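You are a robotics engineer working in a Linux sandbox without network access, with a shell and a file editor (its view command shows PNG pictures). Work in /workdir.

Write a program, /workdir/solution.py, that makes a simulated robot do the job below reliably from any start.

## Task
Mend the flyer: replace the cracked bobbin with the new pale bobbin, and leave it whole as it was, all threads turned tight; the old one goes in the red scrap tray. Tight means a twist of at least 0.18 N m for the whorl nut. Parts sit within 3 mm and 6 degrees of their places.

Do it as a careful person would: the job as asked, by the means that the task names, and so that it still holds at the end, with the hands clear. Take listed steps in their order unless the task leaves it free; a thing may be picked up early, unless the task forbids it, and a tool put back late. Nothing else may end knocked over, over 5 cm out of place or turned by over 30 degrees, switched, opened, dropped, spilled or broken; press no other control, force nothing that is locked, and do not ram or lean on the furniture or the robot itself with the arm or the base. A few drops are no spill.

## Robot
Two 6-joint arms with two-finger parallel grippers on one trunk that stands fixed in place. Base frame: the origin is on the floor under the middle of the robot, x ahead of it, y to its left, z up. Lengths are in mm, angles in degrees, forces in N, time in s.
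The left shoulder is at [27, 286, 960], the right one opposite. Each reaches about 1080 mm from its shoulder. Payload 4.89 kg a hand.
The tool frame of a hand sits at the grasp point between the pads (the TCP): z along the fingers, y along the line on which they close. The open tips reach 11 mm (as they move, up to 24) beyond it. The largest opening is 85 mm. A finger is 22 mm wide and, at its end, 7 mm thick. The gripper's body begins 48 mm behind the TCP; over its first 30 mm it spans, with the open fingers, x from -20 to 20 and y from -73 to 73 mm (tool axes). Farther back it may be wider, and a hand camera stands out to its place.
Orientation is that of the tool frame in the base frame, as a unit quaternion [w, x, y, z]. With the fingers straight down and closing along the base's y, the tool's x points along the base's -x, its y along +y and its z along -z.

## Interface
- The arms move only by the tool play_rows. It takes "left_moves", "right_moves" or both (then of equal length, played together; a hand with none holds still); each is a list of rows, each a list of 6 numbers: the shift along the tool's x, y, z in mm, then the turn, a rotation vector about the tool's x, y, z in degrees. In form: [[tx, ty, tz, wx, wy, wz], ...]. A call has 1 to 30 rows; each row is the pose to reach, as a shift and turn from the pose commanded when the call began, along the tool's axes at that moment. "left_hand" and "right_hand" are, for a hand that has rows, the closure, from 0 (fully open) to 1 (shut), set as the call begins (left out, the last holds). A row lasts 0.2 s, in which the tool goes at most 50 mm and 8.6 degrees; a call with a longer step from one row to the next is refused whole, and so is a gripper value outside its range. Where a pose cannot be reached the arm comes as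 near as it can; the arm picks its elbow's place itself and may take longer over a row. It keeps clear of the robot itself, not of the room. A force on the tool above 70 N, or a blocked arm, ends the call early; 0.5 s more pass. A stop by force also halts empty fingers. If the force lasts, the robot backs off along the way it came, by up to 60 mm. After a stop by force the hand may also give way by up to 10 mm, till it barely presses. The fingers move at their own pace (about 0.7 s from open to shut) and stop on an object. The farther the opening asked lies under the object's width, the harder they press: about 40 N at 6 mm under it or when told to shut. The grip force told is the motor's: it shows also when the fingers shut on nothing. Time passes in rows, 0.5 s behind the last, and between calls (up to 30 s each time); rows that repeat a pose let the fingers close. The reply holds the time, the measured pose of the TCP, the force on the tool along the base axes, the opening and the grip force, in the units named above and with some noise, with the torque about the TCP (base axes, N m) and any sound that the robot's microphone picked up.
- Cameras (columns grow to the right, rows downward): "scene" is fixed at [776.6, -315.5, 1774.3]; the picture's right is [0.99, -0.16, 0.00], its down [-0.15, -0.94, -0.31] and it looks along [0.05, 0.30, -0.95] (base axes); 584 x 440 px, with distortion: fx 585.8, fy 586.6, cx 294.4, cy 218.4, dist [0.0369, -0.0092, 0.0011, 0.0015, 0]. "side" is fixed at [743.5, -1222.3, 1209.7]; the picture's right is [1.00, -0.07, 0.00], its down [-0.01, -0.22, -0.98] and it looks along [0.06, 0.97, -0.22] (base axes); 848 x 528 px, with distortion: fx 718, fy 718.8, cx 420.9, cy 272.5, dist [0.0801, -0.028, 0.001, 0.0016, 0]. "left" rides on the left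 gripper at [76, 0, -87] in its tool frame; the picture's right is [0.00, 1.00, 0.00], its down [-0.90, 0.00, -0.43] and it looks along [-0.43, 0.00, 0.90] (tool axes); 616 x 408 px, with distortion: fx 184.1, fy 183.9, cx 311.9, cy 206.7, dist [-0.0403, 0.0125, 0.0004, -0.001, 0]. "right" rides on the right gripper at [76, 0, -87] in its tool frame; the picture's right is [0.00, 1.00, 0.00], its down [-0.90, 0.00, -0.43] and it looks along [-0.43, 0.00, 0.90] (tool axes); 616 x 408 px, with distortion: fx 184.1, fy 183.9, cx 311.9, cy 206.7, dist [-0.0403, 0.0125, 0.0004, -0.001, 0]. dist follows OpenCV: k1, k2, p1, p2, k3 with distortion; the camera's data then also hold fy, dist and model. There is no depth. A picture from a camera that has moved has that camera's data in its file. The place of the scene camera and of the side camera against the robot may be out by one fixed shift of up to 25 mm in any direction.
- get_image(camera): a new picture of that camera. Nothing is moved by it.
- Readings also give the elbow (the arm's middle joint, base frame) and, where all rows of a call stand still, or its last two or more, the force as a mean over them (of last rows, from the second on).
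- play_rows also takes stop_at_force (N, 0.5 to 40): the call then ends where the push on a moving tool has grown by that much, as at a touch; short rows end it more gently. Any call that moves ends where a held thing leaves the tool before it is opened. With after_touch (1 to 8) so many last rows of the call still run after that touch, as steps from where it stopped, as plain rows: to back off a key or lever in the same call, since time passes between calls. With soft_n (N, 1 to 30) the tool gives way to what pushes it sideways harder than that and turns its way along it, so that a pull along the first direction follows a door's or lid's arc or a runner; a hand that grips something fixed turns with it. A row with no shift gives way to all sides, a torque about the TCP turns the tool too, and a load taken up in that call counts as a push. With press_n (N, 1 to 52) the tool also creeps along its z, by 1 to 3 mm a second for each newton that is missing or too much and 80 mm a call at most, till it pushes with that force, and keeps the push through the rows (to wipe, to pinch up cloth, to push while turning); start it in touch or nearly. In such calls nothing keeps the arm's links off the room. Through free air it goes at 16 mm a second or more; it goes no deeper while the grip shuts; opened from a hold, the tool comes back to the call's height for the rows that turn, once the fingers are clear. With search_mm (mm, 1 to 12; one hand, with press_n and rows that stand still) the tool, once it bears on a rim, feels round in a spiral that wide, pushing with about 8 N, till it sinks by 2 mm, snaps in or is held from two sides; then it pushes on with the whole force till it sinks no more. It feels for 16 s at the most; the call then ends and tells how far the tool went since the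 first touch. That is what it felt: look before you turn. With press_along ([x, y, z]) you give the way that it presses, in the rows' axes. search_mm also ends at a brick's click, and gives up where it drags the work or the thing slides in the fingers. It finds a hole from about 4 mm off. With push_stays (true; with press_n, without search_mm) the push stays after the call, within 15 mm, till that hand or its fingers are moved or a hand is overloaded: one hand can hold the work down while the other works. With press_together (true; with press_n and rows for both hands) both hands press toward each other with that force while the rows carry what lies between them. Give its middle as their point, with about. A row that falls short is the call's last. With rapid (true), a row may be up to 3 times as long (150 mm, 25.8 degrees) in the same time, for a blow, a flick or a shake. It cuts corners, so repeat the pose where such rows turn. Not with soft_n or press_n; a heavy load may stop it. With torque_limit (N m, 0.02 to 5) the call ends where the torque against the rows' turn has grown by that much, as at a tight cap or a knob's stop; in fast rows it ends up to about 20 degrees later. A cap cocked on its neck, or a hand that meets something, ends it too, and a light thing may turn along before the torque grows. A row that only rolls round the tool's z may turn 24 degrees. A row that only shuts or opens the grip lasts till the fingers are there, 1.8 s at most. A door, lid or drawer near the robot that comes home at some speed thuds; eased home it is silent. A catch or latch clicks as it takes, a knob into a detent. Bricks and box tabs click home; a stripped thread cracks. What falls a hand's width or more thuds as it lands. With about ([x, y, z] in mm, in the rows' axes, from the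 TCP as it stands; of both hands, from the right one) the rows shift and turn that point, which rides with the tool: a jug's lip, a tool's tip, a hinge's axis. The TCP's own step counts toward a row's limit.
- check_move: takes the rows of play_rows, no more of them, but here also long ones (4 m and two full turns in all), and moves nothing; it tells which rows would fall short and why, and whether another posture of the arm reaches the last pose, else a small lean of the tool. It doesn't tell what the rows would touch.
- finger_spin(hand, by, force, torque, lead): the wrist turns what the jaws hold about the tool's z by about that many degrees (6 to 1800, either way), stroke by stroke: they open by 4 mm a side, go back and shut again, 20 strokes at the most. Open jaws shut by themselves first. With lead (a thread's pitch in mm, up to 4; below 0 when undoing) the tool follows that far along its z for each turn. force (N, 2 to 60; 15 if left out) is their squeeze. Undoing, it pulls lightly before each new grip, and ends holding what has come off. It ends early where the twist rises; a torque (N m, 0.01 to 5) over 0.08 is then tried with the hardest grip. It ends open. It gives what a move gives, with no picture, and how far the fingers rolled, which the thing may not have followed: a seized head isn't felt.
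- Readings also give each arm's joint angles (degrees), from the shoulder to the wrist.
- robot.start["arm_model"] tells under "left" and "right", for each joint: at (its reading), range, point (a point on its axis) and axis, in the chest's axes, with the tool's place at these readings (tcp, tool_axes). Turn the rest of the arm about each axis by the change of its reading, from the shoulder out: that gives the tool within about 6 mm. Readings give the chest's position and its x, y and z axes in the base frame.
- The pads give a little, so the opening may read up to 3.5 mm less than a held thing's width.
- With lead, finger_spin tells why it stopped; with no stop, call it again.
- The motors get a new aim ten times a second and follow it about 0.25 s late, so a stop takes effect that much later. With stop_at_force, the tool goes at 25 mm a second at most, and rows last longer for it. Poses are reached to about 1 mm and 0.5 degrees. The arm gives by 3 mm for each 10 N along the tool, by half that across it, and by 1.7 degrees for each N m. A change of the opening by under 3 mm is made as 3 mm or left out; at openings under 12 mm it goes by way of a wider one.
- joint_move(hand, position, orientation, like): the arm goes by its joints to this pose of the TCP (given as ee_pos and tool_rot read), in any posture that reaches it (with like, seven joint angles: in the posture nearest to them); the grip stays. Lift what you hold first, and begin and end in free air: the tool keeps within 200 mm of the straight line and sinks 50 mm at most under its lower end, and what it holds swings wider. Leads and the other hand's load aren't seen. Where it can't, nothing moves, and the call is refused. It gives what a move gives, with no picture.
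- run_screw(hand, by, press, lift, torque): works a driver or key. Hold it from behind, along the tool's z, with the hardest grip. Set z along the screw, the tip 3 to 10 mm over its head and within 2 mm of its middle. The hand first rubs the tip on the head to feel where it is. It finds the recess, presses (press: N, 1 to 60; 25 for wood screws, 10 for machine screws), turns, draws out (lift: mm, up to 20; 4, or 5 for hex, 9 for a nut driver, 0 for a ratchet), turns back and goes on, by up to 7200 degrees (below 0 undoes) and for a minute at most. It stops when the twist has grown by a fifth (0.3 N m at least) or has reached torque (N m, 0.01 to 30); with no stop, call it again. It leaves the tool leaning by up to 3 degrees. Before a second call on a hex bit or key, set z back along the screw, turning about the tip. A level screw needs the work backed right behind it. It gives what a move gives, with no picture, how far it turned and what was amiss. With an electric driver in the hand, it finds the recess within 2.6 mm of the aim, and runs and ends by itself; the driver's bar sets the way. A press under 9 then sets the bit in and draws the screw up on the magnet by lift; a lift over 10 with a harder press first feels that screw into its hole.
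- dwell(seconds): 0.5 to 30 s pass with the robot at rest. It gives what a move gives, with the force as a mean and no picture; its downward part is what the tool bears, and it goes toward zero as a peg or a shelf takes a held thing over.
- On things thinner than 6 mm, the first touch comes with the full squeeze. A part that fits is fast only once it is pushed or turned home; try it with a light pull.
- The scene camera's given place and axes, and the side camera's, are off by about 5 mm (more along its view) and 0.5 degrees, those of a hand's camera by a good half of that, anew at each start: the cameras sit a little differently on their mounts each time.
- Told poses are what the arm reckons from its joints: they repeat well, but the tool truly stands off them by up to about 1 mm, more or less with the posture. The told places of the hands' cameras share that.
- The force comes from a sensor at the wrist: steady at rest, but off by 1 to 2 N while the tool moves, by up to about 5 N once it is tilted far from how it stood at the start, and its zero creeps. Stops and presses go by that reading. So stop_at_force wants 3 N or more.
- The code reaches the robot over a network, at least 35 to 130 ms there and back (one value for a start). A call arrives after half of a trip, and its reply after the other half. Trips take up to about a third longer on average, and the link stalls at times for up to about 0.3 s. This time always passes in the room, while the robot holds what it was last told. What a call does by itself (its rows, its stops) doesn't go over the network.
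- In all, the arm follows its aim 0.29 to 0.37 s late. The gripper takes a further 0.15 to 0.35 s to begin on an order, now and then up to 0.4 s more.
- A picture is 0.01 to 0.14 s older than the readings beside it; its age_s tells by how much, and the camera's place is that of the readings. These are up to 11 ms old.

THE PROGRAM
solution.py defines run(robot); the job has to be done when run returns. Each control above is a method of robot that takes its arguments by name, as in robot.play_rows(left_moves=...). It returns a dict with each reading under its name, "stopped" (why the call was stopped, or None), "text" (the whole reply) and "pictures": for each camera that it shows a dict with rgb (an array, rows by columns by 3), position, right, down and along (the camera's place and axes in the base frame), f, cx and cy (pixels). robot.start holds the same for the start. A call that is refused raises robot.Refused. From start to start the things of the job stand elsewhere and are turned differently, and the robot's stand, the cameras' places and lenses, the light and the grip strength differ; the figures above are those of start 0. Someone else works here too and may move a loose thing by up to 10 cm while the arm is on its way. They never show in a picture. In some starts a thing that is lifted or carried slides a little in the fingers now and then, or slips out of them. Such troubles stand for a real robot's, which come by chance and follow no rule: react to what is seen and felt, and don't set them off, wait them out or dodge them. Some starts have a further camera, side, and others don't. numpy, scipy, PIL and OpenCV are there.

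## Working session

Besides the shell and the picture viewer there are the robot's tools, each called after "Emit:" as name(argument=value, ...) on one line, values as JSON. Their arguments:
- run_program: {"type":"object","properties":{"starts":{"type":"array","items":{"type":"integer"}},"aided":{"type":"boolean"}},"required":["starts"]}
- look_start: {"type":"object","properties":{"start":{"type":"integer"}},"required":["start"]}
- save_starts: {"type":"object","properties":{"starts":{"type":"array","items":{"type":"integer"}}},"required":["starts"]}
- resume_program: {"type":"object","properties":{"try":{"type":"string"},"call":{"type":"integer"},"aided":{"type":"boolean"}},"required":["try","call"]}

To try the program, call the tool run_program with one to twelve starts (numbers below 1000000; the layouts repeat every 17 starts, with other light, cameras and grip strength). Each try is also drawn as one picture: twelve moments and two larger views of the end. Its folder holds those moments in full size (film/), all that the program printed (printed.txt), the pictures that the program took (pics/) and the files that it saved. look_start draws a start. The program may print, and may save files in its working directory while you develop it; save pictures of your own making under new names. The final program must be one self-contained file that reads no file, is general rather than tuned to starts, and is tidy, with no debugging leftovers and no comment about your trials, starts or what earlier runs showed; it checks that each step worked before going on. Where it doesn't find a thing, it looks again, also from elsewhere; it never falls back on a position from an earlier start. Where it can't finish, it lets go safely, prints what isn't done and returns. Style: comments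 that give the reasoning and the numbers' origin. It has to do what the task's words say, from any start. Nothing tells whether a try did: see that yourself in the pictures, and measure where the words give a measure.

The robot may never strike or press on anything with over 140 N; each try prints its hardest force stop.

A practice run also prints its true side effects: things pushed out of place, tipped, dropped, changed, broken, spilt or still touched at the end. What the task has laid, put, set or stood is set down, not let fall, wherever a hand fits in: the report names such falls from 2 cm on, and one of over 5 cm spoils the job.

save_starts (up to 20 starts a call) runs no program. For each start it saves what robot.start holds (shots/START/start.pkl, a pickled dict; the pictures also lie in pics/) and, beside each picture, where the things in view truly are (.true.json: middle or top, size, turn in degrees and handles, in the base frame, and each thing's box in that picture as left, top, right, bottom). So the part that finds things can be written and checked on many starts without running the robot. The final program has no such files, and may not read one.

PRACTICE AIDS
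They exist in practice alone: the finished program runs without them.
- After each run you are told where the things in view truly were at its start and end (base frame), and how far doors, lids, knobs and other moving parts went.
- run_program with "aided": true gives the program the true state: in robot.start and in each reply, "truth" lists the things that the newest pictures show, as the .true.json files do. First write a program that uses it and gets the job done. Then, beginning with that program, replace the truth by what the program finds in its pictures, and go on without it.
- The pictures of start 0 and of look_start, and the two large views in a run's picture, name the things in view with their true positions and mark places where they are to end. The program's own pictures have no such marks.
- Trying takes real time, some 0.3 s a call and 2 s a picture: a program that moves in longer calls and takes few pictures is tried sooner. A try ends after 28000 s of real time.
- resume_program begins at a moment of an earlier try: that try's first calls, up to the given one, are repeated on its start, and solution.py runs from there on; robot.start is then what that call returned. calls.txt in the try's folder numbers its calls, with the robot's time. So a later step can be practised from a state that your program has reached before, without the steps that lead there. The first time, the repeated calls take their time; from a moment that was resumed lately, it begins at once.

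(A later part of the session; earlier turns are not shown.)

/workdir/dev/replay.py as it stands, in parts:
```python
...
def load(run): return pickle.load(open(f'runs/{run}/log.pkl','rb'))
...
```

Emit:
run_program(starts=[17,18,22,23,24,25,26,27], aided=true)

```text
start 17: the program ran to its end; ended at 397 s after 205 calls; force stops 0; side effects: flyer nut is still touched; picture: runs/012_start17/film.png
truly, at the start (base frame, mm): spinning flyer middle [764.0, -48.0, 836.0], turned -45.0 degrees; pale bobbin middle [856.0, 84.0, 788.0], turned 9.0 degrees; nylon spacer middle [768.0, -43.0, 888.0], turned -45.0 degrees; grooved whorl middle [768.0, -43.0, 902.0], turned -45.0 degrees; whorl nut middle [768.0, -43.0, 918.0], turned -45.0 degrees; cracked bobbin middle [768.0, -43.0, 844.0], turned -45.0 degrees; red scrap tray top [953.0, -110.0, 752.0], turned -137.0 degrees
truly, at the end (base frame, mm): spinning flyer middle [764.0, -49.0, 836.0], turned -44.0 degrees; pale bobbin middle [856.0, 84.0, 788.0], turned 10.0 degrees; nylon spacer middle [769.0, -45.0, 888.0], turned -44.0 degrees; grooved whorl middle [769.0, -45.0, 902.0], turned -44.0 degrees; whorl nut middle [650.0, 105.0, 771.0], turned 72.0 degrees; cracked bobbin middle [769.0, -45.0, 844.0], turned -43.0 degrees; red scrap tray top [954.0, -111.0, 752.0], turned -137.0 degrees; blue work board middle [754.0, 31.0, 744.0], turned -47.0 degrees; scrap tray middle [954.0, -111.0, 763.0], turned -47.0 degrees; flyer leaflet middle [1071.0, 182.0, 873.0], turned -45.0 degrees

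start 18: the program ran to its end; ended at 1094 s after 592 calls; force stops 0; side effects: none; picture: runs/012_start18/film.png
truly, at the start (base frame, mm): spinning flyer middle [724.0, -13.0, 836.0], turned -41.0 degrees; pale bobbin middle [599.0, 256.0, 788.0], turned -136.0 degrees; nylon spacer middle [728.0, -8.0, 888.0], turned -41.0 degrees; grooved whorl middle [728.0, -8.0, 902.0], turned -41.0 degrees; whorl nut middle [728.0, -8.0, 918.0], turned -41.0 degrees; cracked bobbin middle [728.0, -8.0, 844.0], turned -41.0 degrees; red scrap tray top [905.0, -112.0, 752.0], turned -134.0 degrees; flyer leaflet middle [978.0, 237.0, 873.0], turned -50.0 degrees
truly, at the end (base frame, mm): spinning flyer middle [723.0, -14.0, 836.0], turned -42.0 degrees; pale bobbin middle [727.0, -10.0, 844.0], turned -118.0 degrees; nylon spacer middle [727.0, -10.0, 888.0], turned -32.0 degrees; grooved whorl middle [727.0, -10.0, 902.0], turned 144.0 degrees; whorl nut middle [727.0, -9.0, 918.0], turned 131.0 degrees; cracked bobbin middle [902.0, -112.0, 792.0], turned -38.0 degrees; red scrap tray top [905.0, -112.0, 752.0], turned -134.0 degrees

start 22: the program ran to its end; ended at 783 s after 411 calls; force stops 0; side effects: none; picture: runs/012_start22/film.png
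truly, at the start (base frame, mm): spinning flyer middle [836.0, 161.0, 836.0], turned -47.0 degrees; pale bobbin middle [628.0, 354.0, 788.0], turned -19.0 degrees; nylon spacer middle [841.0, 165.0, 888.0], turned -47.0 degrees; grooved whorl middle [841.0, 165.0, 902.0], turned -47.0 degrees; whorl nut middle [841.0, 165.0, 918.0], turned -47.0 degrees; cracked bobbin middle [841.0, 165.0, 844.0], turned -47.0 degrees; red scrap tray top [968.0, -13.0, 752.0], turned -136.0 degrees
truly, at the end (base frame, mm): spinning flyer middle [844.0, 172.0, 836.0], turned 150.0 degrees; pale bobbin middle [840.0, 167.0, 844.0], turned -51.0 degrees; nylon spacer middle [817.0, 173.0, 888.0], turned 132.0 degrees; grooved whorl middle [750.0, 19.0, 757.0], turned 126.0 degrees; whorl nut middle [647.0, 214.0, 755.0], turned -72.0 degrees; cracked bobbin middle [968.0, -11.0, 792.0], turned 39.0 degrees; red scrap tray top [968.0, -14.0, 752.0], turned -136.0 degrees; flyer leaflet middle [1041.0, 314.0, 873.0], turned -40.0 degrees; blue work board middle [765.0, 124.0, 744.0], turned -46.0 degrees; scrap tray middle [968.0, -14.0, 763.0], turned -46.0 degrees

start 23: the program ran to its end; ended at 1660 s after 800 calls; force stops 0; side effects: flyer worn was dropped, not set down; picture: runs/012_start23/film.png
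truly, at the start (base frame, mm): spinning flyer middle [819.0, -112.0, 836.0], turned -36.0 degrees; pale bobbin middle [770.0, 150.0, 788.0], turned 86.0 degrees; nylon spacer middle [822.0, -107.0, 888.0], turned -36.0 degrees; grooved whorl middle [822.0, -107.0, 902.0], turned -36.0 degrees; whorl nut middle [822.0, -107.0, 918.0], turned -36.0 degrees; cracked bobbin middle [822.0, -107.0, 844.0], turned -36.0 degrees; red scrap tray top [988.0, -218.0, 752.0], turned -134.0 degrees
truly, at the end (base frame, mm): spinning flyer middle [819.0, -112.0, 836.0], turned -36.0 degrees; pale bobbin middle [823.0, -108.0, 844.0], turned -63.0 degrees; nylon spacer middle [823.0, -107.0, 888.0], turned 14.0 degrees; grooved whorl middle [823.0, -107.0, 902.0], turned -28.0 degrees; whorl nut middle [823.0, -107.0, 918.0], turned 108.0 degrees; cracked bobbin middle [956.0, -205.0, 784.0], turned 52.0 degrees; red scrap tray top [990.0, -219.0, 752.0], turned -134.0 degrees

start 24: the program ran to its end; ended at 744 s after 344 calls; force stops 0; side effects: flyer whorl on the floor; picture: runs/012_start24/film.png
truly, at the start (base frame, mm): spinning flyer middle [662.0, -153.0, 836.0], turned -88.0 degrees; pale bobbin middle [639.0, 41.0, 788.0], turned -72.0 degrees; nylon spacer middle [669.0, -153.0, 888.0], turned -88.0 degrees; grooved whorl middle [669.0, -153.0, 902.0], turned -87.0 degrees; whorl nut middle [669.0, -153.0, 918.0], turned -87.0 degrees; cracked bobbin middle [669.0, -153.0, 844.0], turned -88.0 degrees; red scrap tray top [855.0, -238.0, 752.0], turned -137.0 degrees
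truly, at the end (base frame, mm): spinning flyer middle [661.0, -154.0, 836.0], turned -85.0 degrees; pale bobbin middle [639.0, 41.0, 788.0], turned -72.0 degrees; nylon spacer middle [668.0, -153.0, 888.0], turned -85.0 degrees; grooved whorl middle [178.0, 341.0, 9.0], turned -73.0 degrees; whorl nut middle [519.0, -8.0, 755.0], turned -143.0 degrees; cracked bobbin middle [668.0, -153.0, 844.0], turned -85.0 degrees; red scrap tray top [855.0, -238.0, 752.0], turned -137.0 degrees

start 25: the program ran to its end; ended at 1046 s after 541 calls; force stops 0; side effects: none; picture: runs/012_start25/film.png
truly, at the start (base frame, mm): spinning flyer middle [571.0, -10.0, 836.0], turned 6.0 degrees; pale bobbin middle [579.0, 256.0, 788.0], turned 140.0 degrees; nylon spacer middle [570.0, -4.0, 888.0], turned 6.0 degrees; grooved whorl middle [570.0, -4.0, 902.0], turned 6.0 degrees; whorl nut middle [570.0, -4.0, 918.0], turned 6.0 degrees; cracked bobbin middle [570.0, -4.0, 844.0], turned 6.0 degrees; red scrap tray top [848.0, -155.0, 752.0], turned -135.0 degrees; blue work board middle [644.0, -19.0, 744.0], turned -45.0 degrees
truly, at the end (base frame, mm): spinning flyer middle [573.0, -10.0, 836.0], turned 9.0 degrees; pale bobbin middle [572.0, -4.0, 844.0], turned -8.0 degrees; nylon spacer middle [572.0, -4.0, 888.0], turned 94.0 degrees; grooved whorl middle [572.0, -4.0, 902.0], turned 3.0 degrees; whorl nut middle [262.0, 197.0, 753.0], turned -18.0 degrees; cracked bobbin middle [849.0, -155.0, 792.0], turned -23.0 degrees; red scrap tray top [848.0, -155.0, 752.0], turned -135.0 degrees

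start 26: the program ran to its end; ended at 1155 s after 611 calls; force stops 0; side effects: none; picture: runs/012_start26/film.png
truly, at the start (base frame, mm): spinning flyer middle [693.0, -88.0, 836.0], turned -92.0 degrees; pale bobbin middle [682.0, 119.0, 788.0], turned -92.0 degrees; nylon spacer middle [699.0, -88.0, 888.0], turned -92.0 degrees; grooved whorl middle [699.0, -88.0, 902.0], turned -92.0 degrees; whorl nut middle [699.0, -88.0, 918.0], turned -92.0 degrees; cracked bobbin middle [699.0, -88.0, 844.0], turned -92.0 degrees; red scrap tray top [944.0, -248.0, 752.0], turned -138.0 degrees
truly, at the end (base frame, mm): spinning flyer middle [690.0, -89.0, 836.0], turned -88.0 degrees; pale bobbin middle [696.0, -89.0, 844.0], turned 38.0 degrees; nylon spacer middle [696.0, -89.0, 888.0], turned -178.0 degrees; grooved whorl middle [697.0, -89.0, 902.0], turned 168.0 degrees; whorl nut middle [697.0, -89.0, 918.0], turned 40.0 degrees; cracked bobbin middle [939.0, -247.0, 792.0], turned -112.0 degrees; red scrap tray top [943.0, -248.0, 752.0], turned -138.0 degrees

start 27: the program ran to its end; ended at 1299 s after 660 calls; force stops 0; side effects: none; picture: runs/012_start27/film.png
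truly, at the start (base frame, mm): spinning flyer middle [715.0, -127.0, 836.0], turned -47.0 degrees; pale bobbin middle [590.0, 114.0, 788.0], turned 174.0 degrees; nylon spacer middle [719.0, -123.0, 888.0], turned -47.0 degrees; grooved whorl middle [719.0, -123.0, 902.0], turned -47.0 degrees; whorl nut middle [719.0, -123.0, 918.0], turned -47.0 degrees; cracked bobbin middle [719.0, -123.0, 844.0], turned -47.0 degrees; red scrap tray top [896.0, -235.0, 752.0], turned -133.0 degrees
truly, at the end (base frame, mm): spinning flyer middle [714.0, -129.0, 836.0], turned -47.0 degrees; pale bobbin middle [718.0, -125.0, 844.0], turned 34.0 degrees; nylon spacer middle [719.0, -125.0, 888.0], turned -63.0 degrees; grooved whorl middle [719.0, -124.0, 902.0], turned -44.0 degrees; whorl nut middle [719.0, -124.0, 918.0], turned 122.0 degrees; cracked bobbin middle [897.0, -238.0, 792.0], turned -179.0 degrees; red scrap tray top [896.0, -235.0, 752.0], turned -133.0 degrees
```

```bash
cd /workdir; cat > dev/rec.sh <<'EOF'
#!/bin/bash
# recovery digest of one run folder
grep -v '^   \.' /workdir/runs/$1/out.txt | grep 'FORCED\|\] find\|\] news\|STUCK\|Setback\|drag\|hand_over\|BREAK\|tight\|Error\|Stuck\|CRASH\|^cpu\|rearr\|short\|Stopped' | grep -v 'is not in the fingers' | sed -E 's/ t[0-9.]+\]/]/; s/Pose\(//g; s/ +/ /g; s/\.0\b//g; s/(grooved|whorl|nylon) (whorl|nut|spacer)/\2/g; s/ bobbin//g; s/\[\],//' | cut -c1-${2:-150}
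EOF
chmod +x dev/rec.sh; for s in 17 18 22 23; do echo == $s; dev/rec.sh 012_start$s; done
```

```text
== 17
FORCED DROP nut [745. -14. 985.]
[123-123] find[nut,[768.5 -44.71 776.3 ]] -> None truth [614, 275, 761] 90
[126-126] news[nut] -> [[808.22 -29.33 783.3 ],[612.22 280.67 755.3 ]] truth [614, 275, 761] 90
[136-136] find[nut,[808.22 -29.33 783.3 ]] -> None truth [614, 275, 761] 90
[147-147] find[nut,[612.22 280.67 755.3 ]] -> [614.4 274. 760.9],[-0.8 0.6 0. ]) truth [614, 275, 761] 90
Setback: the left arm was stopped: stopped in row 6 (left hand): the arm was blocked (forearm on something outside); the commanded pose is now the mea
Setback: the left arm was stopped: stopped in row 7 (left hand): the arm was blocked (forearm on something outside); the commanded pose is now the mea
Setback: the left arm was stopped: stopped in row 6 (left hand): the arm was blocked (forearm on something outside); the commanded pose is now the mea
Setback: the left arm was stopped: stopped in row 7 (left hand): the arm was blocked (forearm on something outside); the commanded pose is now the mea
Setback: the left arm was stopped: stopped in row 5 (left hand): the arm was blocked (forearm on something outside); the commanded pose is now the mea
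Setback: the left arm was stopped: stopped in row 6 (left hand): the arm was blocked (forearm on something outside); the commanded pose is now the mea
STUCK 7 tries with the nut have failed
 raise Stuck(f"{ATTEMPTS} tries with the {part.name} have failed")
<run_path>.Stuck: 7 tries with the nut have failed
 raise Setback(f"the {self.side} arm was stopped: {stopped}")
<run_path>.Setback: the left arm was stopped: stopped in row 7 (left hand): the arm was blocked (forearm on something outside); the commanded pose is 
CRASH
cpu 57 calls 205 pics 27 clock 397.4
== 18
FORCED DROP nut [620. 98. 985.]
[121-121] find[nut,[ 620.1 98.7 1029.7]] -> [633.9 85. 754.9],[0. 0. 1.]) truth [634, 86, 755] 0
FORCED DROP whorl [691. 12. 984.]
[158-158] find[whorl,[726.74 -9.2 775.9 ]] -> None truth [501, 125, 757] 180
[161-161] news[whorl] -> [[494.22 127.91 756.9 ]] truth [501, 125, 757] 180
[171-171] find[whorl,[494.22 127.91 756.9 ]] -> [500.5 124.4 756.9],[ 0. 0. -1.]) truth [501, 125, 757] 180
[180-207] hand_over[right] -> left 
[171-216] rearrange[whorl] -> None truth [473, 140, 757] 0
FORCED DROP spacer [ 765. -178. 985.]
[254-254] find[spacer,[ 765.5 -178.2 1030.8]] -> [ 759. -153.3 751.9],[0. 0. 1.]) truth [760, -153, 752] 0
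FORCED DROP cracked [ 760. -29. 1030.]
[296-296] find[cracked,[726.99 -8.97 775.9 ]] -> [727. -8.5 843.9],[0. 0. 1.]) truth [727, -8, 844] 0
FORCED DROP pale [ 681. 77. 1030.]
[337-337] find[pale,[ 674.5 77.3 1074.5]] -> [675.1 93.1 787.9],[0. 0. 1.]) truth [676, 94, 788] 0
FORCED DROP spacer [ 772. -220. 985.]
[381-381] find[spacer,[ 771.5 -220.5 1028.4]] -> [ 772.6 -220.5 751.9],[0. 0. 1.]) truth [773, -220, 752] 0
FORCED DROP whorl [472. 140. 858.]
[424-424] find[whorl,[472.4 139.9 903. ]] -> [473. 138.2 756.9],[0. 0. 1.]) truth [473, 139, 757] 0
FORCED DROP nut [620. 98. 985.]
[479-479] find[nut,[ 620. 98.3 1030.5]] -> [606.2 119.6 754.9],[0. 0. 1.]) truth [606, 120, 755] 0
The nut is tight at 0.31 N m.
BREAKAWAY [-0.24, -0.22, -0.2, -0.18, -0.14, -0.14, -0.12, -0.11, -0.09, -0.07, -0.07, -0.04, -0.03, 0.01, -0.03, -0.02]
cpu 194 calls 588 pics 101 clock 1093.7
== 22
FORCED DROP nut [645. 216. 985.]
[132-132] find[nut,[ 644.9 216. 1030.3]] -> [635.6 223.1 760.7],[-0.8 0.6 0. ]) truth [636, 223, 761] 90
FORCED DROP whorl [741. 124. 985.]
[169-169] find[whorl,[ 740.3 123.4 1030.5]] -> None truth [683, 19, 757] 0
[173-173] news[whorl] -> [[903.88 146.84 785.1 ],[685.88 10.84 757.1 ],[823.88 196.84 785.1 ],[1051.88 326.84 749.1 ],[769.88 148.84 785.1 ]] truth [6
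[182-182] find[whorl,[903.88 146.84 785.1 ]] -> None truth [683, 19, 757] 0
[193-193] find[whorl,[685.88 10.84 757.1 ]] -> [682.5 19.7 757.1],[0. 0. 1.]) truth [683, 19, 757] 0
FORCED DROP spacer [840. 167. 985.]
[229-229] find[spacer,[840.23 166.88 776.1 ]] -> [840. 165.8 888.1],[0. 0. 1.]) truth [841, 166, 888] 0
FORCED DROP cracked [ 858. 134. 1031.]
[267-267] find[cracked,[836.63 168.62 776.1 ]] -> None truth [854, 34, 775] 90
[271-271] news[cracked] -> [[861.88 24.84 788.1 ],[873.88 192.84 816.1 ],[929.88 170.84 788.1 ],[969.88 252.84 780.1 ]] truth [854, 34, 775] 90
[280-280] find[cracked,[861.88 24.84 788.1 ]] -> [853. 35.1 776.1],[-0.99 0.12 0. ]) truth [854, 34, 775] 90
FORCED DROP pale [ 716. 271. 1030.]
[324-324] find[pale,[ 715.7 270.7 1075.6]] -> [695. 291.1 788.1],[0. 0. 1.]) truth [696, 291, 788] 0
FORCED DROP spacer [840. 167. 985.]
[368-368] find[spacer,[839.67 166.64 776.1 ]] -> None truth [817, 173, 888] 0
[372-372] news[spacer] -> [[859.88 190.84 780.1 ],[1157.88 106.84 744.1 ],[1063.88 312.84 744.1 ]] truth [817, 173, 888] 0
[381-381] find[spacer,[859.88 190.84 780.1 ]] -> None truth [817, 173, 888] 0
[392-392] find[spacer,[1157.88 106.84 744.1 ]] -> None truth [817, 173, 888] 0
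NOTE 395 move<travel<look_around left hand out of reach, approached as far as the arm can: row 12 (row 12: joint 3 at its end (1 is at the shoulder); 
Setback: the left arm fell short of [945. 326. 985.].
NOTE 397 move<let_go<free_hands left hand out of reach, approached as far as the arm can: row 1 (row 1: joint 3 at its end (1 is at the shoulder); sho
Setback: the left arm fell short of [ 938. 315. 1030.].
NOTE 399 move<let_go<free_hands left hand out of reach, approached as far as the arm can: row 1 (row 1: joint 3 at its end (1 is at the shoulder); sho
Setback: the left arm fell short of [ 936. 315. 1037.].
NOTE 401 move<let_go<free_hands left hand out of reach, approached as far as the arm can: row 2 (row 2: joint 3 at its end (1 is at the shoulder); sho
Setback: the left arm fell short of [ 935. 315. 1044.].
NOTE 403 move<let_go<free_hands left hand out of reach, approached as far as the arm can: row 2 (row 2: joint 3 at its end (1 is at the shoulder); sho
Setback: the left arm fell short of [ 933. 315. 1054.].
NOTE 405 move<let_go<free_hands left hand out of reach, approached as far as the arm can: row 1 (row 1: joint 3 at its end (1 is at the shoulder); sho
Setback: the left arm fell short of [ 930. 315. 1064.].
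STUCK 7 tries with the spacer have failed
NOTE 407 move<let_go<free_hands left hand out of reach, approached as far as the arm can: row 1 (row 1: joint 3 at its end (1 is at the shoulder); sho
 raise Stuck(f"{ATTEMPTS} tries with the {part.name} have failed")
<run_path>.Stuck: 7 tries with the spacer have failed
 raise Setback(f"the {self.side} arm fell short of {position.round()}")
<run_path>.Setback: the left arm fell short of [ 928. 315. 1072.]
CRASH
cpu 184 calls 407 pics 80 clock 782.8
== 23
FORCED DROP nut [757. -68. 985.]
[120-120] find[nut,[ 757.6 -68.8 1031.2]] -> None truth [705, -149, 761] 90
[123-123] news[nut] -> [[ 701.67 -148.16 756.1 ]] truth [705, -149, 761] 90
[133-133] find[nut,[ 701.67 -148.16 756.1 ]] -> [ 704.5 -148.8 761.7],[-0.95 -0.3 0. ]) truth [705, -149, 761] 90
FORCED DROP whorl [696. 48. 986.]
[171-171] find[whorl,[ 695.7 47.4 1030.9]] -> [713. 26.1 758.1],[0. 0. 1.]) truth [714, 25, 757] 0
FORCED DROP spacer [735. 34. 986.]
[208-208] find[spacer,[ 735.4 34.4 1031.4]] -> [756.5 2. 753.1],[0. 0. 1.]) truth [757, 1, 752] 0
FORCED DROP cracked [ 853. -127. 1031.]
[249-249] find[cracked,[ 822.47 -106.61 777.1 ]] -> None truth [941, -208, 785] 80
[252-252] news[cracked] -> [[ 937.67 -206.16 793.1 ],[ 863.67 -118.16 817.1 ]] truth [941, -208, 785] 80
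[262-262] find[cracked,[ 937.67 -206.16 793.1 ]] -> [ 940.2 -206.6 785.7],[-0.57 0.8 0.19]) truth [941, -208, 785] 80
[265-272] drag_clear[cracked] -> None truth [956, -205, 784] 81
[282-282] find[cracked,[ 955.8 -215.3 862. ]] -> [ 956.7 -204.1 781.1],[-0.69 0.72 0. ]) truth [956, -205, 784] 81
[265-282] rearrange[cracked] -> None truth [956, -205, 784] 81
Setback: the cracked is not where it was.
[299-299] find[cracked,[ 944.2 -192.3 873. ]] -> [ 955.4 -203.8 784.9],[-0.71 0.69 0.16]) truth [956, -205, 784] 81
Setback: the fingers met something on their way to the cracked.
[319-319] find[cracked,[ 916.8 -167. 853.3]] -> [ 955.3 -203.7 785. ],[-0.7 0.69 0.17]) truth [956, -205, 784] 81
Setback: the fingers met something on their way to the cracked.
[339-339] find[cracked,[ 917.3 -168.2 853.3]] -> [ 955.2 -203.7 785.1],[-0.71 0.69 0.17]) truth [956, -205, 784] 81
Setback: the fingers met something on their way to the cracked.
[359-359] find[cracked,[ 917.1 -167.7 853.3]] -> [ 955.5 -203.9 785.2],[-0.7 0.69 0.16]) truth [956, -205, 784] 81
Setback: the fingers met something on their way to the cracked.
[379-379] find[cracked,[ 917.8 -167.6 853.5]] -> [ 955.2 -203.8 785.2],[-0.7 0.69 0.17]) truth [956, -205, 784] 81
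Setback: the fingers met something on their way to the cracked.
STUCK 7 tries with the cracked have failed
FORCED DROP pale [ 811. -74. 1031.]
[411-411] find[pale,[ 822.23 -105.93 777.1 ]] -> None truth [807, -51, 818] 0
[414-414] news[pale] -> [[827.67 -84.16 817.1 ],[783.67 175.84 781.1 ],[863.67 237.84 781.1 ],[ 983.67 -242.16 793.1 ]] truth [807, -51, 818] 0
[424-424] find[pale,[827.67 -84.16 817.1 ]] -> [806.8 -53.9 819. ],[-0.01 0.08 1. ]) truth [807, -51, 818] 0
[424-432] drag_clear[pale] -> None truth [854, 26, 775] 90
[443-443] find[pale,[823.9 -23.6 928. ]] -> None truth [853, 27, 775] 90
[446-446] news[pale] -> [[ 831.67 -104.16 817.1 ],[853.67 41.84 789.1 ],[783.67 175.84 781.1 ],[861.67 237.84 781.1 ],[927.67 109.84 781.1 ]] truth [8
[456-456] find[pale,[ 831.67 -104.16 817.1 ]] -> None truth [853, 27, 775] 90
[467-467] find[pale,[853.67 41.84 789.1 ]] -> [852. 27.6 777.1],[0.53 0.85 0. ]) truth [853, 27, 775] 90
[424-467] rearrange[pale] -> None truth [853, 27, 775] 90
[467-485] rearrange[pale] -> None truth [539, 18, 775] 90
[485-502] rearrange[pale] -> None truth [541, 18, 788] 0
FORCED DROP spacer [ 823. -106. 986.]
[546-546] find[spacer,[ 822.24 -106.22 777.1 ]] -> None truth [826, 208, 748] 164
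[549-549] news[spacer] -> [[885.67 247.84 745.1 ],[821.67 215.84 745.1 ],[ 877.67 -124.16 781.1 ],[ 839.67 -128.16 781.1 ]] truth [826, 208, 748] 164
[571-571] find[spacer,[885.67 247.84 745.1 ]] -> None truth [826, 208, 748] 164
[582-582] find[spacer,[821.67 215.84 745.1 ]] -> [820.2 206.4 745.1],[0. 0. 1.]) truth [826, 208, 748] 164
[582-600] rearrange[spacer] -> None truth [735, 33, 752] 180
FORCED DROP whorl [644. 109. 859.]
[643-643] find[whorl,[644.5 108.1 903.8]] -> [645.4 108.8 758.1],[0. 0. 1.]) truth [646, 108, 757] 0
FORCED DROP nut [724. -50. 986.]
[689-689] find[nut,[ 724. -50. 1030.9]] -> [692.8 -31.9 756.1],[0. 0. 1.]) truth [693, -33, 755] 0
The nut is tight at 0.31 N m.
BREAKAWAY [-0.19, -0.26, -0.25, -0.24, -0.23, -0.19, -0.17, -0.14, -0.15, -0.1, -0.12, -0.11, -0.05, -0.08, -0.07, -0.05]
cpu 420 calls 794 pics 171 clock 1660.2
```

```bash
cd /workdir && for s in 24 25 26 27; do echo == $s; dev/rec.sh 012_start$s 130 | grep -v 'None truth\|FORCED\|news'; done; echo; awk '$1=="." && $2>=156 && $2<=182' runs/012_start17/out.txt | cut -c1-150; grep 'plan\|pick\[' runs/012_start17/out.txt | tail -4 | cut -c1-250
```

```text
== 24
[118-118] find[nut,[ 579.2 -66.8 1030.4]] -> [567.6 -63.3 755.2],[0. 0. 1.]) truth [567, -63, 755] 0
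NOTE 318 move<travel<look_around right hand out of reach, approached as far as the arm can: row 13 (row 13: joint 3 at its end (1 
STUCK the whorl is nowhere to be seen
NOTE 329 move<travel<pick right hand out of reach, approached as far as the arm can: row 2 (row 2: joint 3 at its end (1 is at the
Setback: the right arm fell short of [872. -62. 985.].
NOTE 331 move<let_go<free_hands right hand out of reach, approached as far as the arm can: row 2 (row 2: joint 3 at its end (1 is 
Setback: the right arm fell short of [ 871. -64. 1021.].
NOTE 333 move<let_go<free_hands right hand out of reach, approached as far as the arm can: row 2 (row 2: joint 3 at its end (1 is 
Setback: the right arm fell short of [ 869. -65. 1031.].
NOTE 335 move<let_go<free_hands right hand out of reach, approached as far as the arm can: row 1 (row 1: joint 3 at its end (1 is 
Setback: the right arm fell short of [ 867. -65. 1042.].
NOTE 337 move<let_go<free_hands right hand out of reach, approached as far as the arm can: row 2 (row 2: joint 3 at its end (1 is 
Setback: the right arm fell short of [ 865. -66. 1049.].
NOTE 339 move<let_go<free_hands right hand out of reach, approached as far as the arm can: row 2 (row 2: joint 3 at its end (1 is 
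Setback: the right arm fell short of [ 863. -67. 1059.].
NOTE 341 move<let_go<free_hands right hand out of reach, approached as far as the arm can: row 1 (row 1: joint 3 at its end (1 is 
Setback: the right arm fell short of [ 861. -68. 1070.].
STUCK 7 tries with the spacer have failed
cpu 254 calls 342 pics 81 clock 743.8
== 25
[118-118] find[nut,[ 514.2 109. 1031. ]] -> [473.1 80.5 755.7],[-0.41 -0.17 0.9 ]) truth [470, 78, 755] 0
[156-156] find[whorl,[ 734.3 -63.8 1030.2]] -> [700.9 -51.6 757.5],[0. 0. 1.]) truth [701, -52, 757] 0
[193-193] find[spacer,[571.08 -3.39 776.5 ]] -> [570.7 -3. 888.5],[0. 0. 1.]) truth [570, -3, 888] 0
[230-230] find[cracked,[571.31 -3.23 776.5 ]] -> [571.1 -3.5 844.5],[0. 0. 1.]) truth [571, -4, 844] 0
[295-295] find[pale,[582.56 287.9 788.5 ]] -> [578.3 291.6 771.1],[-0.46 -0.88 0.11]) truth [578, 291, 771] 97
NOTE 325 move<let_go<set_down left hand out of reach, approached as far as the arm can: row 4 (row 4: the arm would meet the robot
[370-370] find[spacer,[ 580.7 108.4 1030.7]] -> [604.8 119.8 752.5],[0. 0. 1.]) truth [604, 119, 752] 180
[412-412] find[whorl,[734.4 -62.8 988.2]] -> [733.7 -63.6 757.5],[0. 0. 1.]) truth [733, -64, 757] 0
NOTE 522 <genexpr><twist<look_around right hand out of reach, approached as far as the arm can: row 2 (row 2: the arm would meet t
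[523-523] find[nut,[256.56 199.9 747.5 ]] -> [261.9 197.9 753.1],[0.3 0.95 0. ]) truth [262, 197, 753] 90
NOTE 524 move<travel<pick right hand out of reach, approached as far as the arm can: row 1 (row 1: the arm would meet the other ar
Setback: the right arm fell short of [256. 200. 986.].
NOTE 526 move<let_go<free_hands right hand out of reach, approached as far as the arm can: row 1 (row 1: the arm would meet the ot
Setback: the right arm fell short of [256. 200. 918.].
NOTE 528 move<let_go<free_hands right hand out of reach, approached as far as the arm can: row 1 (row 1: the arm would meet the ot
Setback: the right arm fell short of [256. 200. 919.].
NOTE 530 move<let_go<free_hands right hand out of reach, approached as far as the arm can: row 1 (row 1: the arm would meet the ot
Setback: the right arm fell short of [256. 200. 919.].
NOTE 532 move<let_go<free_hands right hand out of reach, approached as far as the arm can: row 1 (row 1: the arm would meet the ot
Setback: the right arm fell short of [256. 200. 919.].
NOTE 534 move<let_go<free_hands right hand out of reach, approached as far as the arm can: row 1 (row 1: the arm would meet the ot
Setback: the right arm fell short of [256. 200. 919.].
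STUCK 7 tries with the nut have failed
NOTE 536 move<let_go<free_hands right hand out of reach, approached as far as the arm can: row 1 (row 1: the arm would meet the ot
 raise Stuck(f"{ATTEMPTS} tries with the {part.name} have failed")
<run_path>.Stuck: 7 tries with the nut have failed
 raise Setback(f"the {self.side} arm fell short of {position.round()}")
<run_path>.Setback: the right arm fell short of [256. 200. 919.]
CRASH
cpu 243 calls 536 pics 112 clock 1046.4
== 26
[120-120] find[nut,[698.48 -88.79 776.5 ]] -> [698.7 -88.7 924.4],[ 0.05 -0.01 1. ]) truth [699, -88, 924] 0
[161-161] find[whorl,[ 800.7 -135.4 1029.9]] -> [841.3 -94.6 757.8],[-0.11 -0.07 -0.99]) truth [843, -94, 757] 180
[170-197] hand_over[right] -> left 
[243-243] find[spacer,[698.06 -88.81 776.5 ]] -> [698.1 -88.9 888.5],[0. 0. 1.]) truth [698, -88, 888] 0
[280-280] find[cracked,[698.74 -89.08 776.5 ]] -> [698.1 -89. 844.5],[0. 0. 1.]) truth [698, -89, 844] 0
[334-334] find[pale,[689.2 43.12 788.5 ]] -> [689.9 48.2 776.5],[-0.09 1. 0. ]) truth [690, 48, 775] 90
[396-396] find[spacer,[ 745. -270.7 1030.3]] -> [ 772.2 -300.2 752.5],[0. 0. 1.]) truth [772, -300, 752] 180
[440-440] find[whorl,[ 800.9 -135. 1030.5]] -> [ 821.3 -145.4 757.5],[0. 0. 1.]) truth [821, -145, 757] 0
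[482-482] find[nut,[534.6 30.8 989.4]] -> [534.5 31.5 755.5],[0. 0. 1.]) truth [534, 32, 755] 0
The nut is tight at 0.30 N m.
BREAKAWAY [0.02, 0.06, -0.14, -0.22, -0.23, -0.23, -0.2, -0.17, -0.17, -0.16, -0.15, -0.12, -0.1, -0.07, -0.06, -0.05]
cpu 193 calls 607 pics 102 clock 1155.2
== 27
[125-125] find[nut,[ 585.7 -39.6 1030.3]] -> [605.6 -51.8 755.1],[0. 0. 1.]) truth [605, -51, 755] 0
[162-162] find[whorl,[ 654.2 -12.3 1030.6]] -> [663.3 -31.3 757.1],[0. 0. 1.]) truth [663, -30, 757] 0
[198-198] find[spacer,[ 719.23 -124.89 776.1 ]] -> [ 719. -124.7 888.1],[0. 0. 1.]) truth [719, -124, 888] 0
[250-250] find[cracked,[907.03 -38.76 780.1 ]] -> [909.7 -44.7 782.2],[0.63 0.64 0.43]) truth [909, -44, 783] 116
[384-384] find[pale,[636.5 11.01 776.1 ]] -> [637.6 10. 776.1],[-0.69 0.73 0. ]) truth [637, 11, 776] 90
[445-445] find[spacer,[ 432.5 10.3 1030.2]] -> [432.5 10.1 752.1],[0. 0. 1.]) truth [432, 11, 752] 0
[502-502] find[whorl,[669.03 -20.76 757.1 ]] -> [675.9 -23.1 757.1],[0. 0. 1.]) truth [676, -22, 757] 0
[543-543] find[nut,[ 551.5 -20.1 1030.2]] -> [550.8 -19.9 755.1],[0. 0. 1.]) truth [551, -19, 755] 0
The nut is tight at 0.30 N m.
BREAKAWAY [-0.23, -0.22, -0.18, -0.17, -0.14, -0.1, -0.1, -0.07, -0.05, -0.04, -0.05, -0.03, -0.02, -0.02, -0.01, -0.01]
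cpu 319 calls 653 pics 128 clock 1299.1

   . 157 t308.2 l <genexpr><twist<look_around n4 p[768.6, -44.5, 955.0] F[0.2, 1.2, -0.6] M0.01 gap85.3/0.1 j-45.5 
   . 159 t309.9 l <genexpr><twist<look_around n4 p[768.5, -44.5, 955.1] F[-0.6, 1.2, -0.2] M0.0 gap85.3/0.1 j-135.4 
   . 161 t311.6 l move<travel<pick n1 p[768.7, -44.9, 984.9] F[0.5, 0.0, -0.5] M0.0 gap85.3/0.2 j-135.2 
   . 162 t316.0 l move<travel<pick n18 p[585.8, 296.0, 986.5] F[1.2, 2.8, -0.5] M-0.25 gap40.8/0.1 j-44.5 
   . 163 t317.6 l move<travel<pick n4 p[585.9, 294.9, 819.4] F[1.1, 3.2, -0.1] M-0.26 gap40.8/0.0 j-44.0 
   . 165 t319.4 l move<pick<rearrange n1 p[587.3, 296.9, 818.1] F[0.6, 2.5, -0.1] M-0.2 gap40.8/0.1 j-47.0 
   . 166 t322.5 l move<feel<pick n12 p[604.2, 283.9, 779.5] F[1.2, 3.5, 0.2] M-0.27 gap40.8/0.1 j-45.3 
   . 167 t323.9 l grip<pick<rearrange n1 p[604.2, 284.0, 779.6] F[1.2, 3.2, 0.3] M-0.27 gap26.5/29.8 j-45.3 
   . 169 t325.4 l move<pick<rearrange n3 p[588.3, 296.7, 818.3] F[1.6, 3.1, -1.0] M-0.28 gap26.5/30.3 j-47.4 
   . 170 t327.3 l move<travel<set_down n4 p[588.1, 296.9, 985.5] F[1.5, 3.4, -0.8] M-0.29 gap26.5/29.6 j-47.4 
   . 171 t332.1 l move<travel<set_down n20 p[629.8, 108.7, 985.4] F[-0.2, 4.6, 0.4] M-0.55 gap26.5/30.5 j-149.1 
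   . 172 t333.0 l move<travel<set_down n1 p[631.6, 99.0, 985.4] F[-0.4, 4.5, 0.8] M-0.55 gap26.5/30.1 j-153.9 
   . 173 t334.6 l move<travel<set_down n4 p[631.8, 100.8, 804.8] F[1.0, 4.2, 1.0] M-0.46 gap26.5/29.7 j-154.6 
   . 174 t336.9 l move<feel<set_down n8 p[632.1, 100.1, 776.5] F[-0.1, 4.5, 1.2] M-0.54 gap26.5/29.5 j-154.5 
   . 175 t339.4 l move<feel<set_down n18 p[633.1, 99.9, 787.0] F[-0.2, 3.6, 0.3] M-0.44 gap26.5/29.7 j-154.4 stopped in row 6 (left hand): the arm was
   . 176 t341.5 l move<travel<set_down n5 p[633.5, 100.2, 985.7] F[0.4, 4.5, 0.5] M-0.53 gap26.5/29.9 j-154.4  hardest press of base, trunk or arm so 
   . 177 t342.4 l move<travel<set_down n1 p[631.3, 99.6, 985.3] F[1.1, 4.7, 0.9] M-0.53 gap26.5/29.6 j-154.5  hardest press of base, trunk or arm so f
   . 178 t344.1 l move<travel<set_down n4 p[630.4, 99.9, 805.6] F[0.6, 4.4, 0.3] M-0.5 gap26.5/29.7 j-154.1  hardest press of base, trunk or arm so fa
   . 179 t346.5 l move<feel<set_down n8 p[631.3, 100.4, 776.3] F[0.6, 4.3, 0.6] M-0.47 gap26.5/29.6 j-154.1  hardest press of base, trunk or arm so fa
   . 180 t349.2 l move<feel<set_down n18 p[632.4, 100.5, 784.3] F[0.3, 3.9, 0.4] M-0.46 gap26.5/29.5 j-154.1 stopped in row 7 (left hand): the arm was
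   . 181 t351.2 l move<travel<set_down n5 p[631.8, 100.0, 985.1] F[0.1, 4.5, 0.1] M-0.54 gap26.5/29.3 j-154.0  hardest press of base, trunk or arm so 
   . 182 t352.2 l move<travel<set_down n1 p[631.9, 100.2, 985.4] F[0.5, 4.8, 0.3] M-0.58 gap26.5/30.0 j-154.1  hardest press of base, trunk or arm so 
[18-109 t201.1] pick[right,whorl nut,Pose([ 0.   0.  19.6],[ 0.  0. -1.])] -> True truth [769.0, -44.0, 929.0] 0 held Pose([-0.2  0.3 19.3],[-0. -0. -1.]) at [768.6 -44.7 929.4]
[147-147 t276.6] plan[whorl nut,1,[right],60] -> None truth [614.0, 275.0, 761.0] 90
[147-147 t276.6] plan[whorl nut,1,[right,left]] -> [left,Pose([-1.7  0.  22.6],[ 0.87  0.   -0.5 ]),Pose([649.2 105.7 765.3],[0. 0. 1.])] truth [614.0, 275.0, 761.0] 90
[147-169 t325.4] pick[left,whorl nut,Pose([-1.7  0.  22.6],[ 0.87  0.   -0.5 ])] -> True truth [599.0, 288.0, 800.0] 90 held Pose([-4.  -0.2 23.8],[ 0.87 -0.04 -0.5 ]) at [600.  286.8 799.6]
```

```bash
cd /workdir && awk '$1=="." && $2>=85 && $2<=118' runs/012_start22/out.txt | grep -v 'feel<grip_nut\|twist<grip_nut' | cut -c1-180; grep '^   \. 39[3-5] ' runs/012_start22/out.txt | cut -c1-400; python - <<'EOF'
import pickle
for s in (22,):
    L=pickle.load(open(f'runs/012_start{s}/log.pkl','rb')); last=None
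    for e in L:
        y=e['truth']['spinning flyer']['yaw']
        if y!=last: print(e['n'],y,end='; '); last=y
EOF
```

```text
   . 85 t151.2 l push<thread_holds<unscrew n2 p[839.9, 165.5, 943.0] F[-1.5, 0.1, 0.1] M0.02 gap26.0/37.4 j-164.2 
   . 86 t152.2 l push<unscrew<pick n2 p[839.9, 165.5, 943.0] F[-0.9, -0.1, 0.2] M0.01 gap26.0/37.8 j-164.2 
   . 87 t158.9 l <genexpr><twist<unscrew n30 p[840.3, 165.6, 943.8] F[-0.2, -0.9, 0.0] M-0.02 gap25.6/37.9 j102.6 
   . 88 t160.9 l <genexpr><twist<unscrew n7 p[840.1, 165.4, 944.0] F[-0.8, -1.0, -0.1] M-0.01 gap25.6/37.7 j164.5 
   . 89 t161.9 l push<thread_holds<unscrew n2 p[840.1, 165.4, 944.0] F[-0.1, -1.0, -3.1] M0.03 gap25.6/38.4 j164.5 
   . 90 t163.0 l push<thread_holds<unscrew n2 p[840.1, 165.4, 944.0] F[-0.6, -0.7, -1.0] M0.02 gap25.6/37.9 j164.5 
   . 91 t164.2 l grip<unscrew<pick n1 p[840.1, 165.4, 944.0] F[-0.3, -0.7, -0.5] M0.0 gap41.6/0.0 j164.5 
   . 94 t170.1 l grip<grip_nut<unscrew n1 p[840.3, 165.6, 943.1] F[-0.6, -0.9, -0.1] M0.03 gap26.0/38.0 j-164.3 
   . 95 t172.0 l push<thread_holds<unscrew n2 p[840.3, 165.6, 943.1] F[-1.0, -0.4, -3.0] M0.03 gap26.0/37.0 j-164.3 
   . 96 t173.0 l push<thread_holds<unscrew n2 p[840.3, 165.6, 943.1] F[-1.1, -0.6, -5.9] M0.03 gap26.0/37.7 j-164.3 
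   . 97 t174.1 l push<thread_holds<unscrew n2 p[840.4, 165.6, 943.1] F[-1.6, -0.4, -1.5] M0.03 gap26.0/37.9 j-164.3 
   . 98 t175.1 l push<unscrew<pick n2 p[840.4, 165.6, 943.1] F[-1.0, -0.4, -3.5] M0.04 gap26.0/37.8 j-164.3 
   . 99 t181.8 l <genexpr><twist<unscrew n30 p[840.5, 165.4, 943.7] F[-0.1, -2.0, -0.1] M-0.02 gap25.6/37.5 j102.5 
   . 100 t183.8 l <genexpr><twist<unscrew n7 p[840.5, 166.4, 944.2] F[2.1, 0.9, -1.6] M-0.05 gap25.2/37.8 j164.7 
   . 101 t184.8 l push<thread_holds<unscrew n2 p[840.4, 166.4, 944.2] F[2.2, 0.5, -3.0] M-0.03 gap25.2/37.6 j164.7 
   . 102 t185.9 l push<thread_holds<unscrew n2 p[840.4, 166.1, 944.2] F[1.1, -0.2, -6.5] M-0.03 gap25.2/37.8 j164.6 
   . 103 t186.9 l push<thread_holds<unscrew n2 p[840.2, 165.9, 944.3] F[1.8, 0.9, -1.8] M-0.03 gap25.2/37.9 j164.6 
   . 104 t189.0 l grip<unscrew<pick n1 p[840.1, 165.9, 944.5] F[-0.7, -0.4, -0.6] M0.0 gap41.6/0.0 j164.6 
   . 107 t194.7 l grip<grip_nut<unscrew n1 p[840.3, 166.6, 943.8] F[0.2, 2.5, -0.2] M0.01 gap25.6/37.8 j-164.1 
   . 108 t195.7 l push<thread_holds<unscrew n2 p[840.2, 166.3, 943.9] F[0.3, 2.7, -0.4] M0.02 gap25.6/37.6 j-164.1 
   . 109 t196.8 l push<thread_holds<unscrew n2 p[840.3, 166.5, 943.8] F[-0.4, 2.3, -1.9] M0.03 gap25.6/37.4 j-164.1 
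   . 110 t197.8 l push<thread_holds<unscrew n2 p[839.8, 165.6, 944.4] F[-0.2, 1.9, -4.3] M0.01 gap25.6/38.2 j-164.0 
   . 111 t198.8 l push<thread_holds<unscrew n2 p[840.1, 166.6, 943.9] F[0.7, 2.4, -0.5] M-0.01 gap25.6/38.6 j-164.1 
   . 112 t199.9 l push<unscrew<pick n2 p[840.1, 166.5, 943.9] F[0.4, 2.1, -0.6] M-0.01 gap25.6/38.0 j-164.1 
   . 113 t206.5 l <genexpr><twist<unscrew n30 p[840.0, 166.2, 944.3] F[-0.4, -0.6, -1.4] M0.01 gap25.6/37.8 j102.6 
   . 114 t208.6 l <genexpr><twist<unscrew n7 p[839.9, 166.1, 945.3] F[-0.6, -0.1, -1.5] M-0.02 gap25.6/37.2 j164.8 
   . 115 t209.6 l push<thread_holds<unscrew n2 p[840.0, 166.1, 945.8] F[-0.1, -0.2, -1.2] M0.0 gap25.6/37.3 j164.8 
   . 116 t210.6 l push<thread_holds<unscrew n2 p[840.1, 166.0, 946.5] F[-0.1, -0.7, -1.9] M-0.04 gap25.6/37.9 j164.8 
   . 117 t211.7 l push<thread_holds<unscrew n2 p[839.9, 165.9, 948.1] F[-0.4, -0.5, -1.5] M-0.01 gap25.6/37.4 j164.8 
   . 118 t212.7 l push<thread_holds<unscrew n2 p[840.0, 165.9, 948.9] F[-0.7, 0.1, -1.5] M0.0 gap25.6/37.9 j164.8 
   . 393 t764.4 l move<travel<look_around n1 p[888.4, 183.5, 985.1] F[-0.8, -1.3, -1.8] M0.0 gap85.2/0.1 j-135.4 
   . 394 t769.3 l move<travel<look_around n20 p[921.8, 267.0, 986.3] F[-1.3, -1.1, -1.3] M-0.02 gap85.2/0.1 j23.7 
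   . 395 t772.4 l move<travel<look_around n14 p[938.3, 314.9, 985.1] F[-0.3, -1.5, -0.9] M-0.01 gap85.2/0.1 j114.1  left hand out of reach, approached as far as the arm can: row 12 (row 12: joint 3 at its end (1 is at the shoulder); short by 4.0 mm and 5.0 degrees)
3 -47.0; 126 150.0; 
```

```bash
cd /workdir && awk '$1=="." && $2>=23 && $2<=84' runs/012_start22/out.txt | grep -v 'feel<grip_nut\|twist<grip_nut\|thread_holds' | cut -c1-160 | head -16; for s in 17 18 23 24 25 26 27; do grep -m1 'twist<unscrew' runs/012_start$s/out.txt | cut -c1-150; done; grep -m1 -A1 'hardest press' runs/012_start17/out.txt | cut -c130-400 | head -1; grep -m1 -A2 'twist<unscrew' runs/009_start22/out.txt | cut -c1-150;  grep 'unscrew\[' runs/009_start22/out.txt; grep -h 'NOTE 325\|NOTE 522' runs/012_start25/out.txt;  grep '^   \. 32[3-5] ' runs/012_start25/out.txt | cut -c1-150; python -c "
import pickle,numpy as np
s=pickle.load(open('shots/0/start.pkl','rb'))
m=s['arm_model']['left']
for k,v in m.items(): print(k,np.round(v,2).tolist())
"
```

```text
   . 23 t48.4 l move<feel<pick n12 p[840.3, 165.4, 936.9] F[0.2, -0.6, -0.4] M0.01 gap40.8/0.1 j-6.2 
   . 26 t52.7 l grip<grip_nut<unscrew n1 p[840.0, 165.3, 937.9] F[-0.5, -0.4, -0.3] M-0.02 gap26.4/36.9 j-164.3 
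   . 27 t53.7 l push<unscrew<pick n2 p[840.0, 165.3, 937.9] F[-1.3, -0.2, 6.6] M-0.01 gap26.4/37.9 j-164.3 
   . 28 t56.0 l <genexpr><twist<unscrew n8 p[840.4, 165.4, 936.9] F[2.5, -0.3, 5.5] M-0.02 gap25.2/37.7 j-119.5 
   . 29 t57.1 l push<unscrew<pick n2 p[840.3, 165.4, 936.9] F[2.8, -3.1, -0.1] M0.0 gap25.2/37.9 j-119.3 
   . 32 t61.0 l push<unscrew<pick n2 p[839.6, 166.0, 937.1] F[-0.2, -0.7, -5.8] M-0.01 gap25.2/38.0 j-119.3 
   . 33 t64.3 l <genexpr><twist<unscrew n13 p[840.0, 165.2, 937.8] F[-0.2, -0.3, -5.5] M0.0 gap25.2/37.7 j164.9 
   . 36 t68.8 l grip<unscrew<pick n1 p[840.4, 165.7, 935.8] F[-0.2, -0.1, -0.6] M-0.01 gap41.2/0.1 j164.7 
   . 39 t74.4 l grip<grip_nut<unscrew n1 p[840.0, 165.2, 938.1] F[-0.4, -0.3, -0.6] M0.04 gap26.0/37.8 j-164.2 
   . 43 t79.4 l push<unscrew<pick n2 p[840.1, 165.3, 938.2] F[-0.9, -0.4, -3.5] M0.04 gap25.6/37.9 j-164.2 
   . 44 t82.8 l <genexpr><twist<unscrew n14 p[840.1, 165.2, 939.3] F[-0.6, -0.8, -3.1] M-0.05 gap25.2/37.9 j165.0 
   . 47 t87.0 l grip<unscrew<pick n1 p[840.2, 165.2, 939.8] F[-0.5, -0.1, -0.6] M-0.01 gap41.6/0.1 j165.0 
   . 50 t92.5 l grip<grip_nut<unscrew n1 p[839.9, 165.0, 939.8] F[0.6, -2.5, -0.5] M0.01 gap26.0/38.2 j-164.3 
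   . 54 t97.5 l push<unscrew<pick n2 p[840.1, 164.9, 939.8] F[-0.6, 0.0, -1.1] M0.03 gap26.0/38.1 j-164.3 
   . 55 t100.9 l <genexpr><twist<unscrew n14 p[840.7, 165.0, 941.2] F[2.1, -3.0, -1.2] M-0.06 gap25.6/37.8 j164.9 
   . 58 t105.0 l grip<unscrew<pick n1 p[840.8, 164.9, 941.1] F[0.2, -0.3, -0.7] M-0.03 gap41.6/0.1 j164.7 
   . 28 t58.0 r <genexpr><twist<unscrew n8 p[768.6, -43.8, 937.8] F[-1.5, 1.3, 7.7] M-0.03 gap25.9/29.6 j119.7 
   . 28 t56.6 r <genexpr><twist<unscrew n8 p[727.5, -9.4, 937.3] F[1.3, -0.7, 8.3] M-0.03 gap25.9/43.2 j119.6 
   . 29 t60.2 r <genexpr><twist<unscrew n8 p[822.1, -105.4, 938.7] F[-2.6, 2.7, 7.1] M-0.03 gap25.2/43.1 j119.4 
   . 28 t55.4 r <genexpr><twist<unscrew n8 p[668.7, -153.1, 938.0] F[-0.3, -3.9, 8.0] M-0.01 gap25.9/39.7 j119.6 
   . 28 t57.6 r <genexpr><twist<unscrew n8 p[570.2, -3.3, 938.7] F[-2.1, -1.5, 10.8] M-0.04 gap25.3/43.9 j119.8 
   . 28 t56.5 r <genexpr><twist<unscrew n8 p[699.3, -89.1, 937.5] F[1.6, 1.2, 5.9] M-0.01 gap25.3/38.3 j119.5 
   . 28 t55.0 r <genexpr><twist<unscrew n8 p[719.4, -123.9, 937.7] F[-1.5, 0.4, 8.1] M-0.03 gap25.7/37.8 j119.6 
ft hand): the arm was blocked (forearm o the left forearm leant on something, up to 79 N hardest press of base, trunk or arm so far: 78 N stops so far: 1
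   . 27 t49.9 l twist<unscrew<pick n14 p[839.7, 166.3, 938.1] F[-1.7, 2.1, 0.1] M-0.03 gap25.2/38.1 j164.6 
   . 28 t50.9 l thread_holds<unscrew<pick n2 p[839.7, 166.3, 938.1] F[-1.4, 1.5, -2.0] M-0.02 gap25.2/37.6 j164.7 
   . 29 t51.9 l thread_holds<unscrew<pick n2 p[839.7, 166.3, 938.1] F[-1.4, 1.5, -6.0] M0.01 gap25.2/37.9 j164.6 
[23-69 t128.5] unscrew[] -> None 
NOTE 325 move<let_go<set_down left hand out of reach, approached as far as the arm can: row 4 (row 4: the arm would meet the robot's body; short by 7.0 mm and 0.0 degrees)
NOTE 522 <genexpr><twist<look_around right hand out of reach, approached as far as the arm can: row 2 (row 2: the arm would meet the other arm; short by 0.0 mm and 23.0 degrees)
   . 323 t659.1 l move<feel<set_down n19 p[637.9, -141.9, 828.8] F[0.5, -0.7, -0.1] M0.16 gap55.7/43.2 j69.3 stopped in row 6 (left hand): the force o
   . 324 t660.7 l grip<let_go<set_down n1 p[637.9, -141.8, 828.8] F[0.4, -0.8, -0.8] M0.19 gap72.4/0.0 j69.3 
   . 325 t662.2 l move<let_go<set_down n4 p[609.5, -157.7, 847.7] F[0.3, -1.8, -1.0] M0.26 gap72.4/0.0 j73.8  left hand out of reach, approached as fa
at [13.86, 4.23, 0.01, 84.31, 88.42, 90.03, 13.74]
range [[-170.0, 170.0], [-95.0, 112.0], [0.0, 0.0], [2.0, 164.0], [-66.0, 273.0], [-170.0, 170.0], [-175.0, 175.0]]
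point [[60.0, 420.0, 0.0], [26.9, 286.0, 0.0], [26.9, 286.0, 0.0], [88.8, 405.7, 423.8], [469.2, 311.8, 433.8], [438.8, 188.5, 433.8], [535.7, 164.7, 333.6]]
axis [[0.0, 0.0, -1.0], [0.24, 0.97, 0.0], [0.0, 0.0, 0.0], [0.24, 0.97, 0.0], [-0.24, -0.97, 0.0], [0.97, -0.24, -0.0], [0.0, -0.0, 1.0]]Traceback (most recent call last):
  File "<string>", line 5, in <module>
    for k,v in m.items(): print(k,np.round(v,2).tolist())
                                  ~~~~~~~~^^^^^
    return _wrapfunc(a, 'round', decimals=decimals, out=out)
    return _wrapit(obj, method, *args, **kwds)
    result = getattr(arr, method)(*args, **kwds)
numpy._core._exceptions._UFuncOutputCastingError: Cannot cast ufunc 'multiply' output from dtype('float64') to dtype('bool') with casting rule 'same_kind'
```

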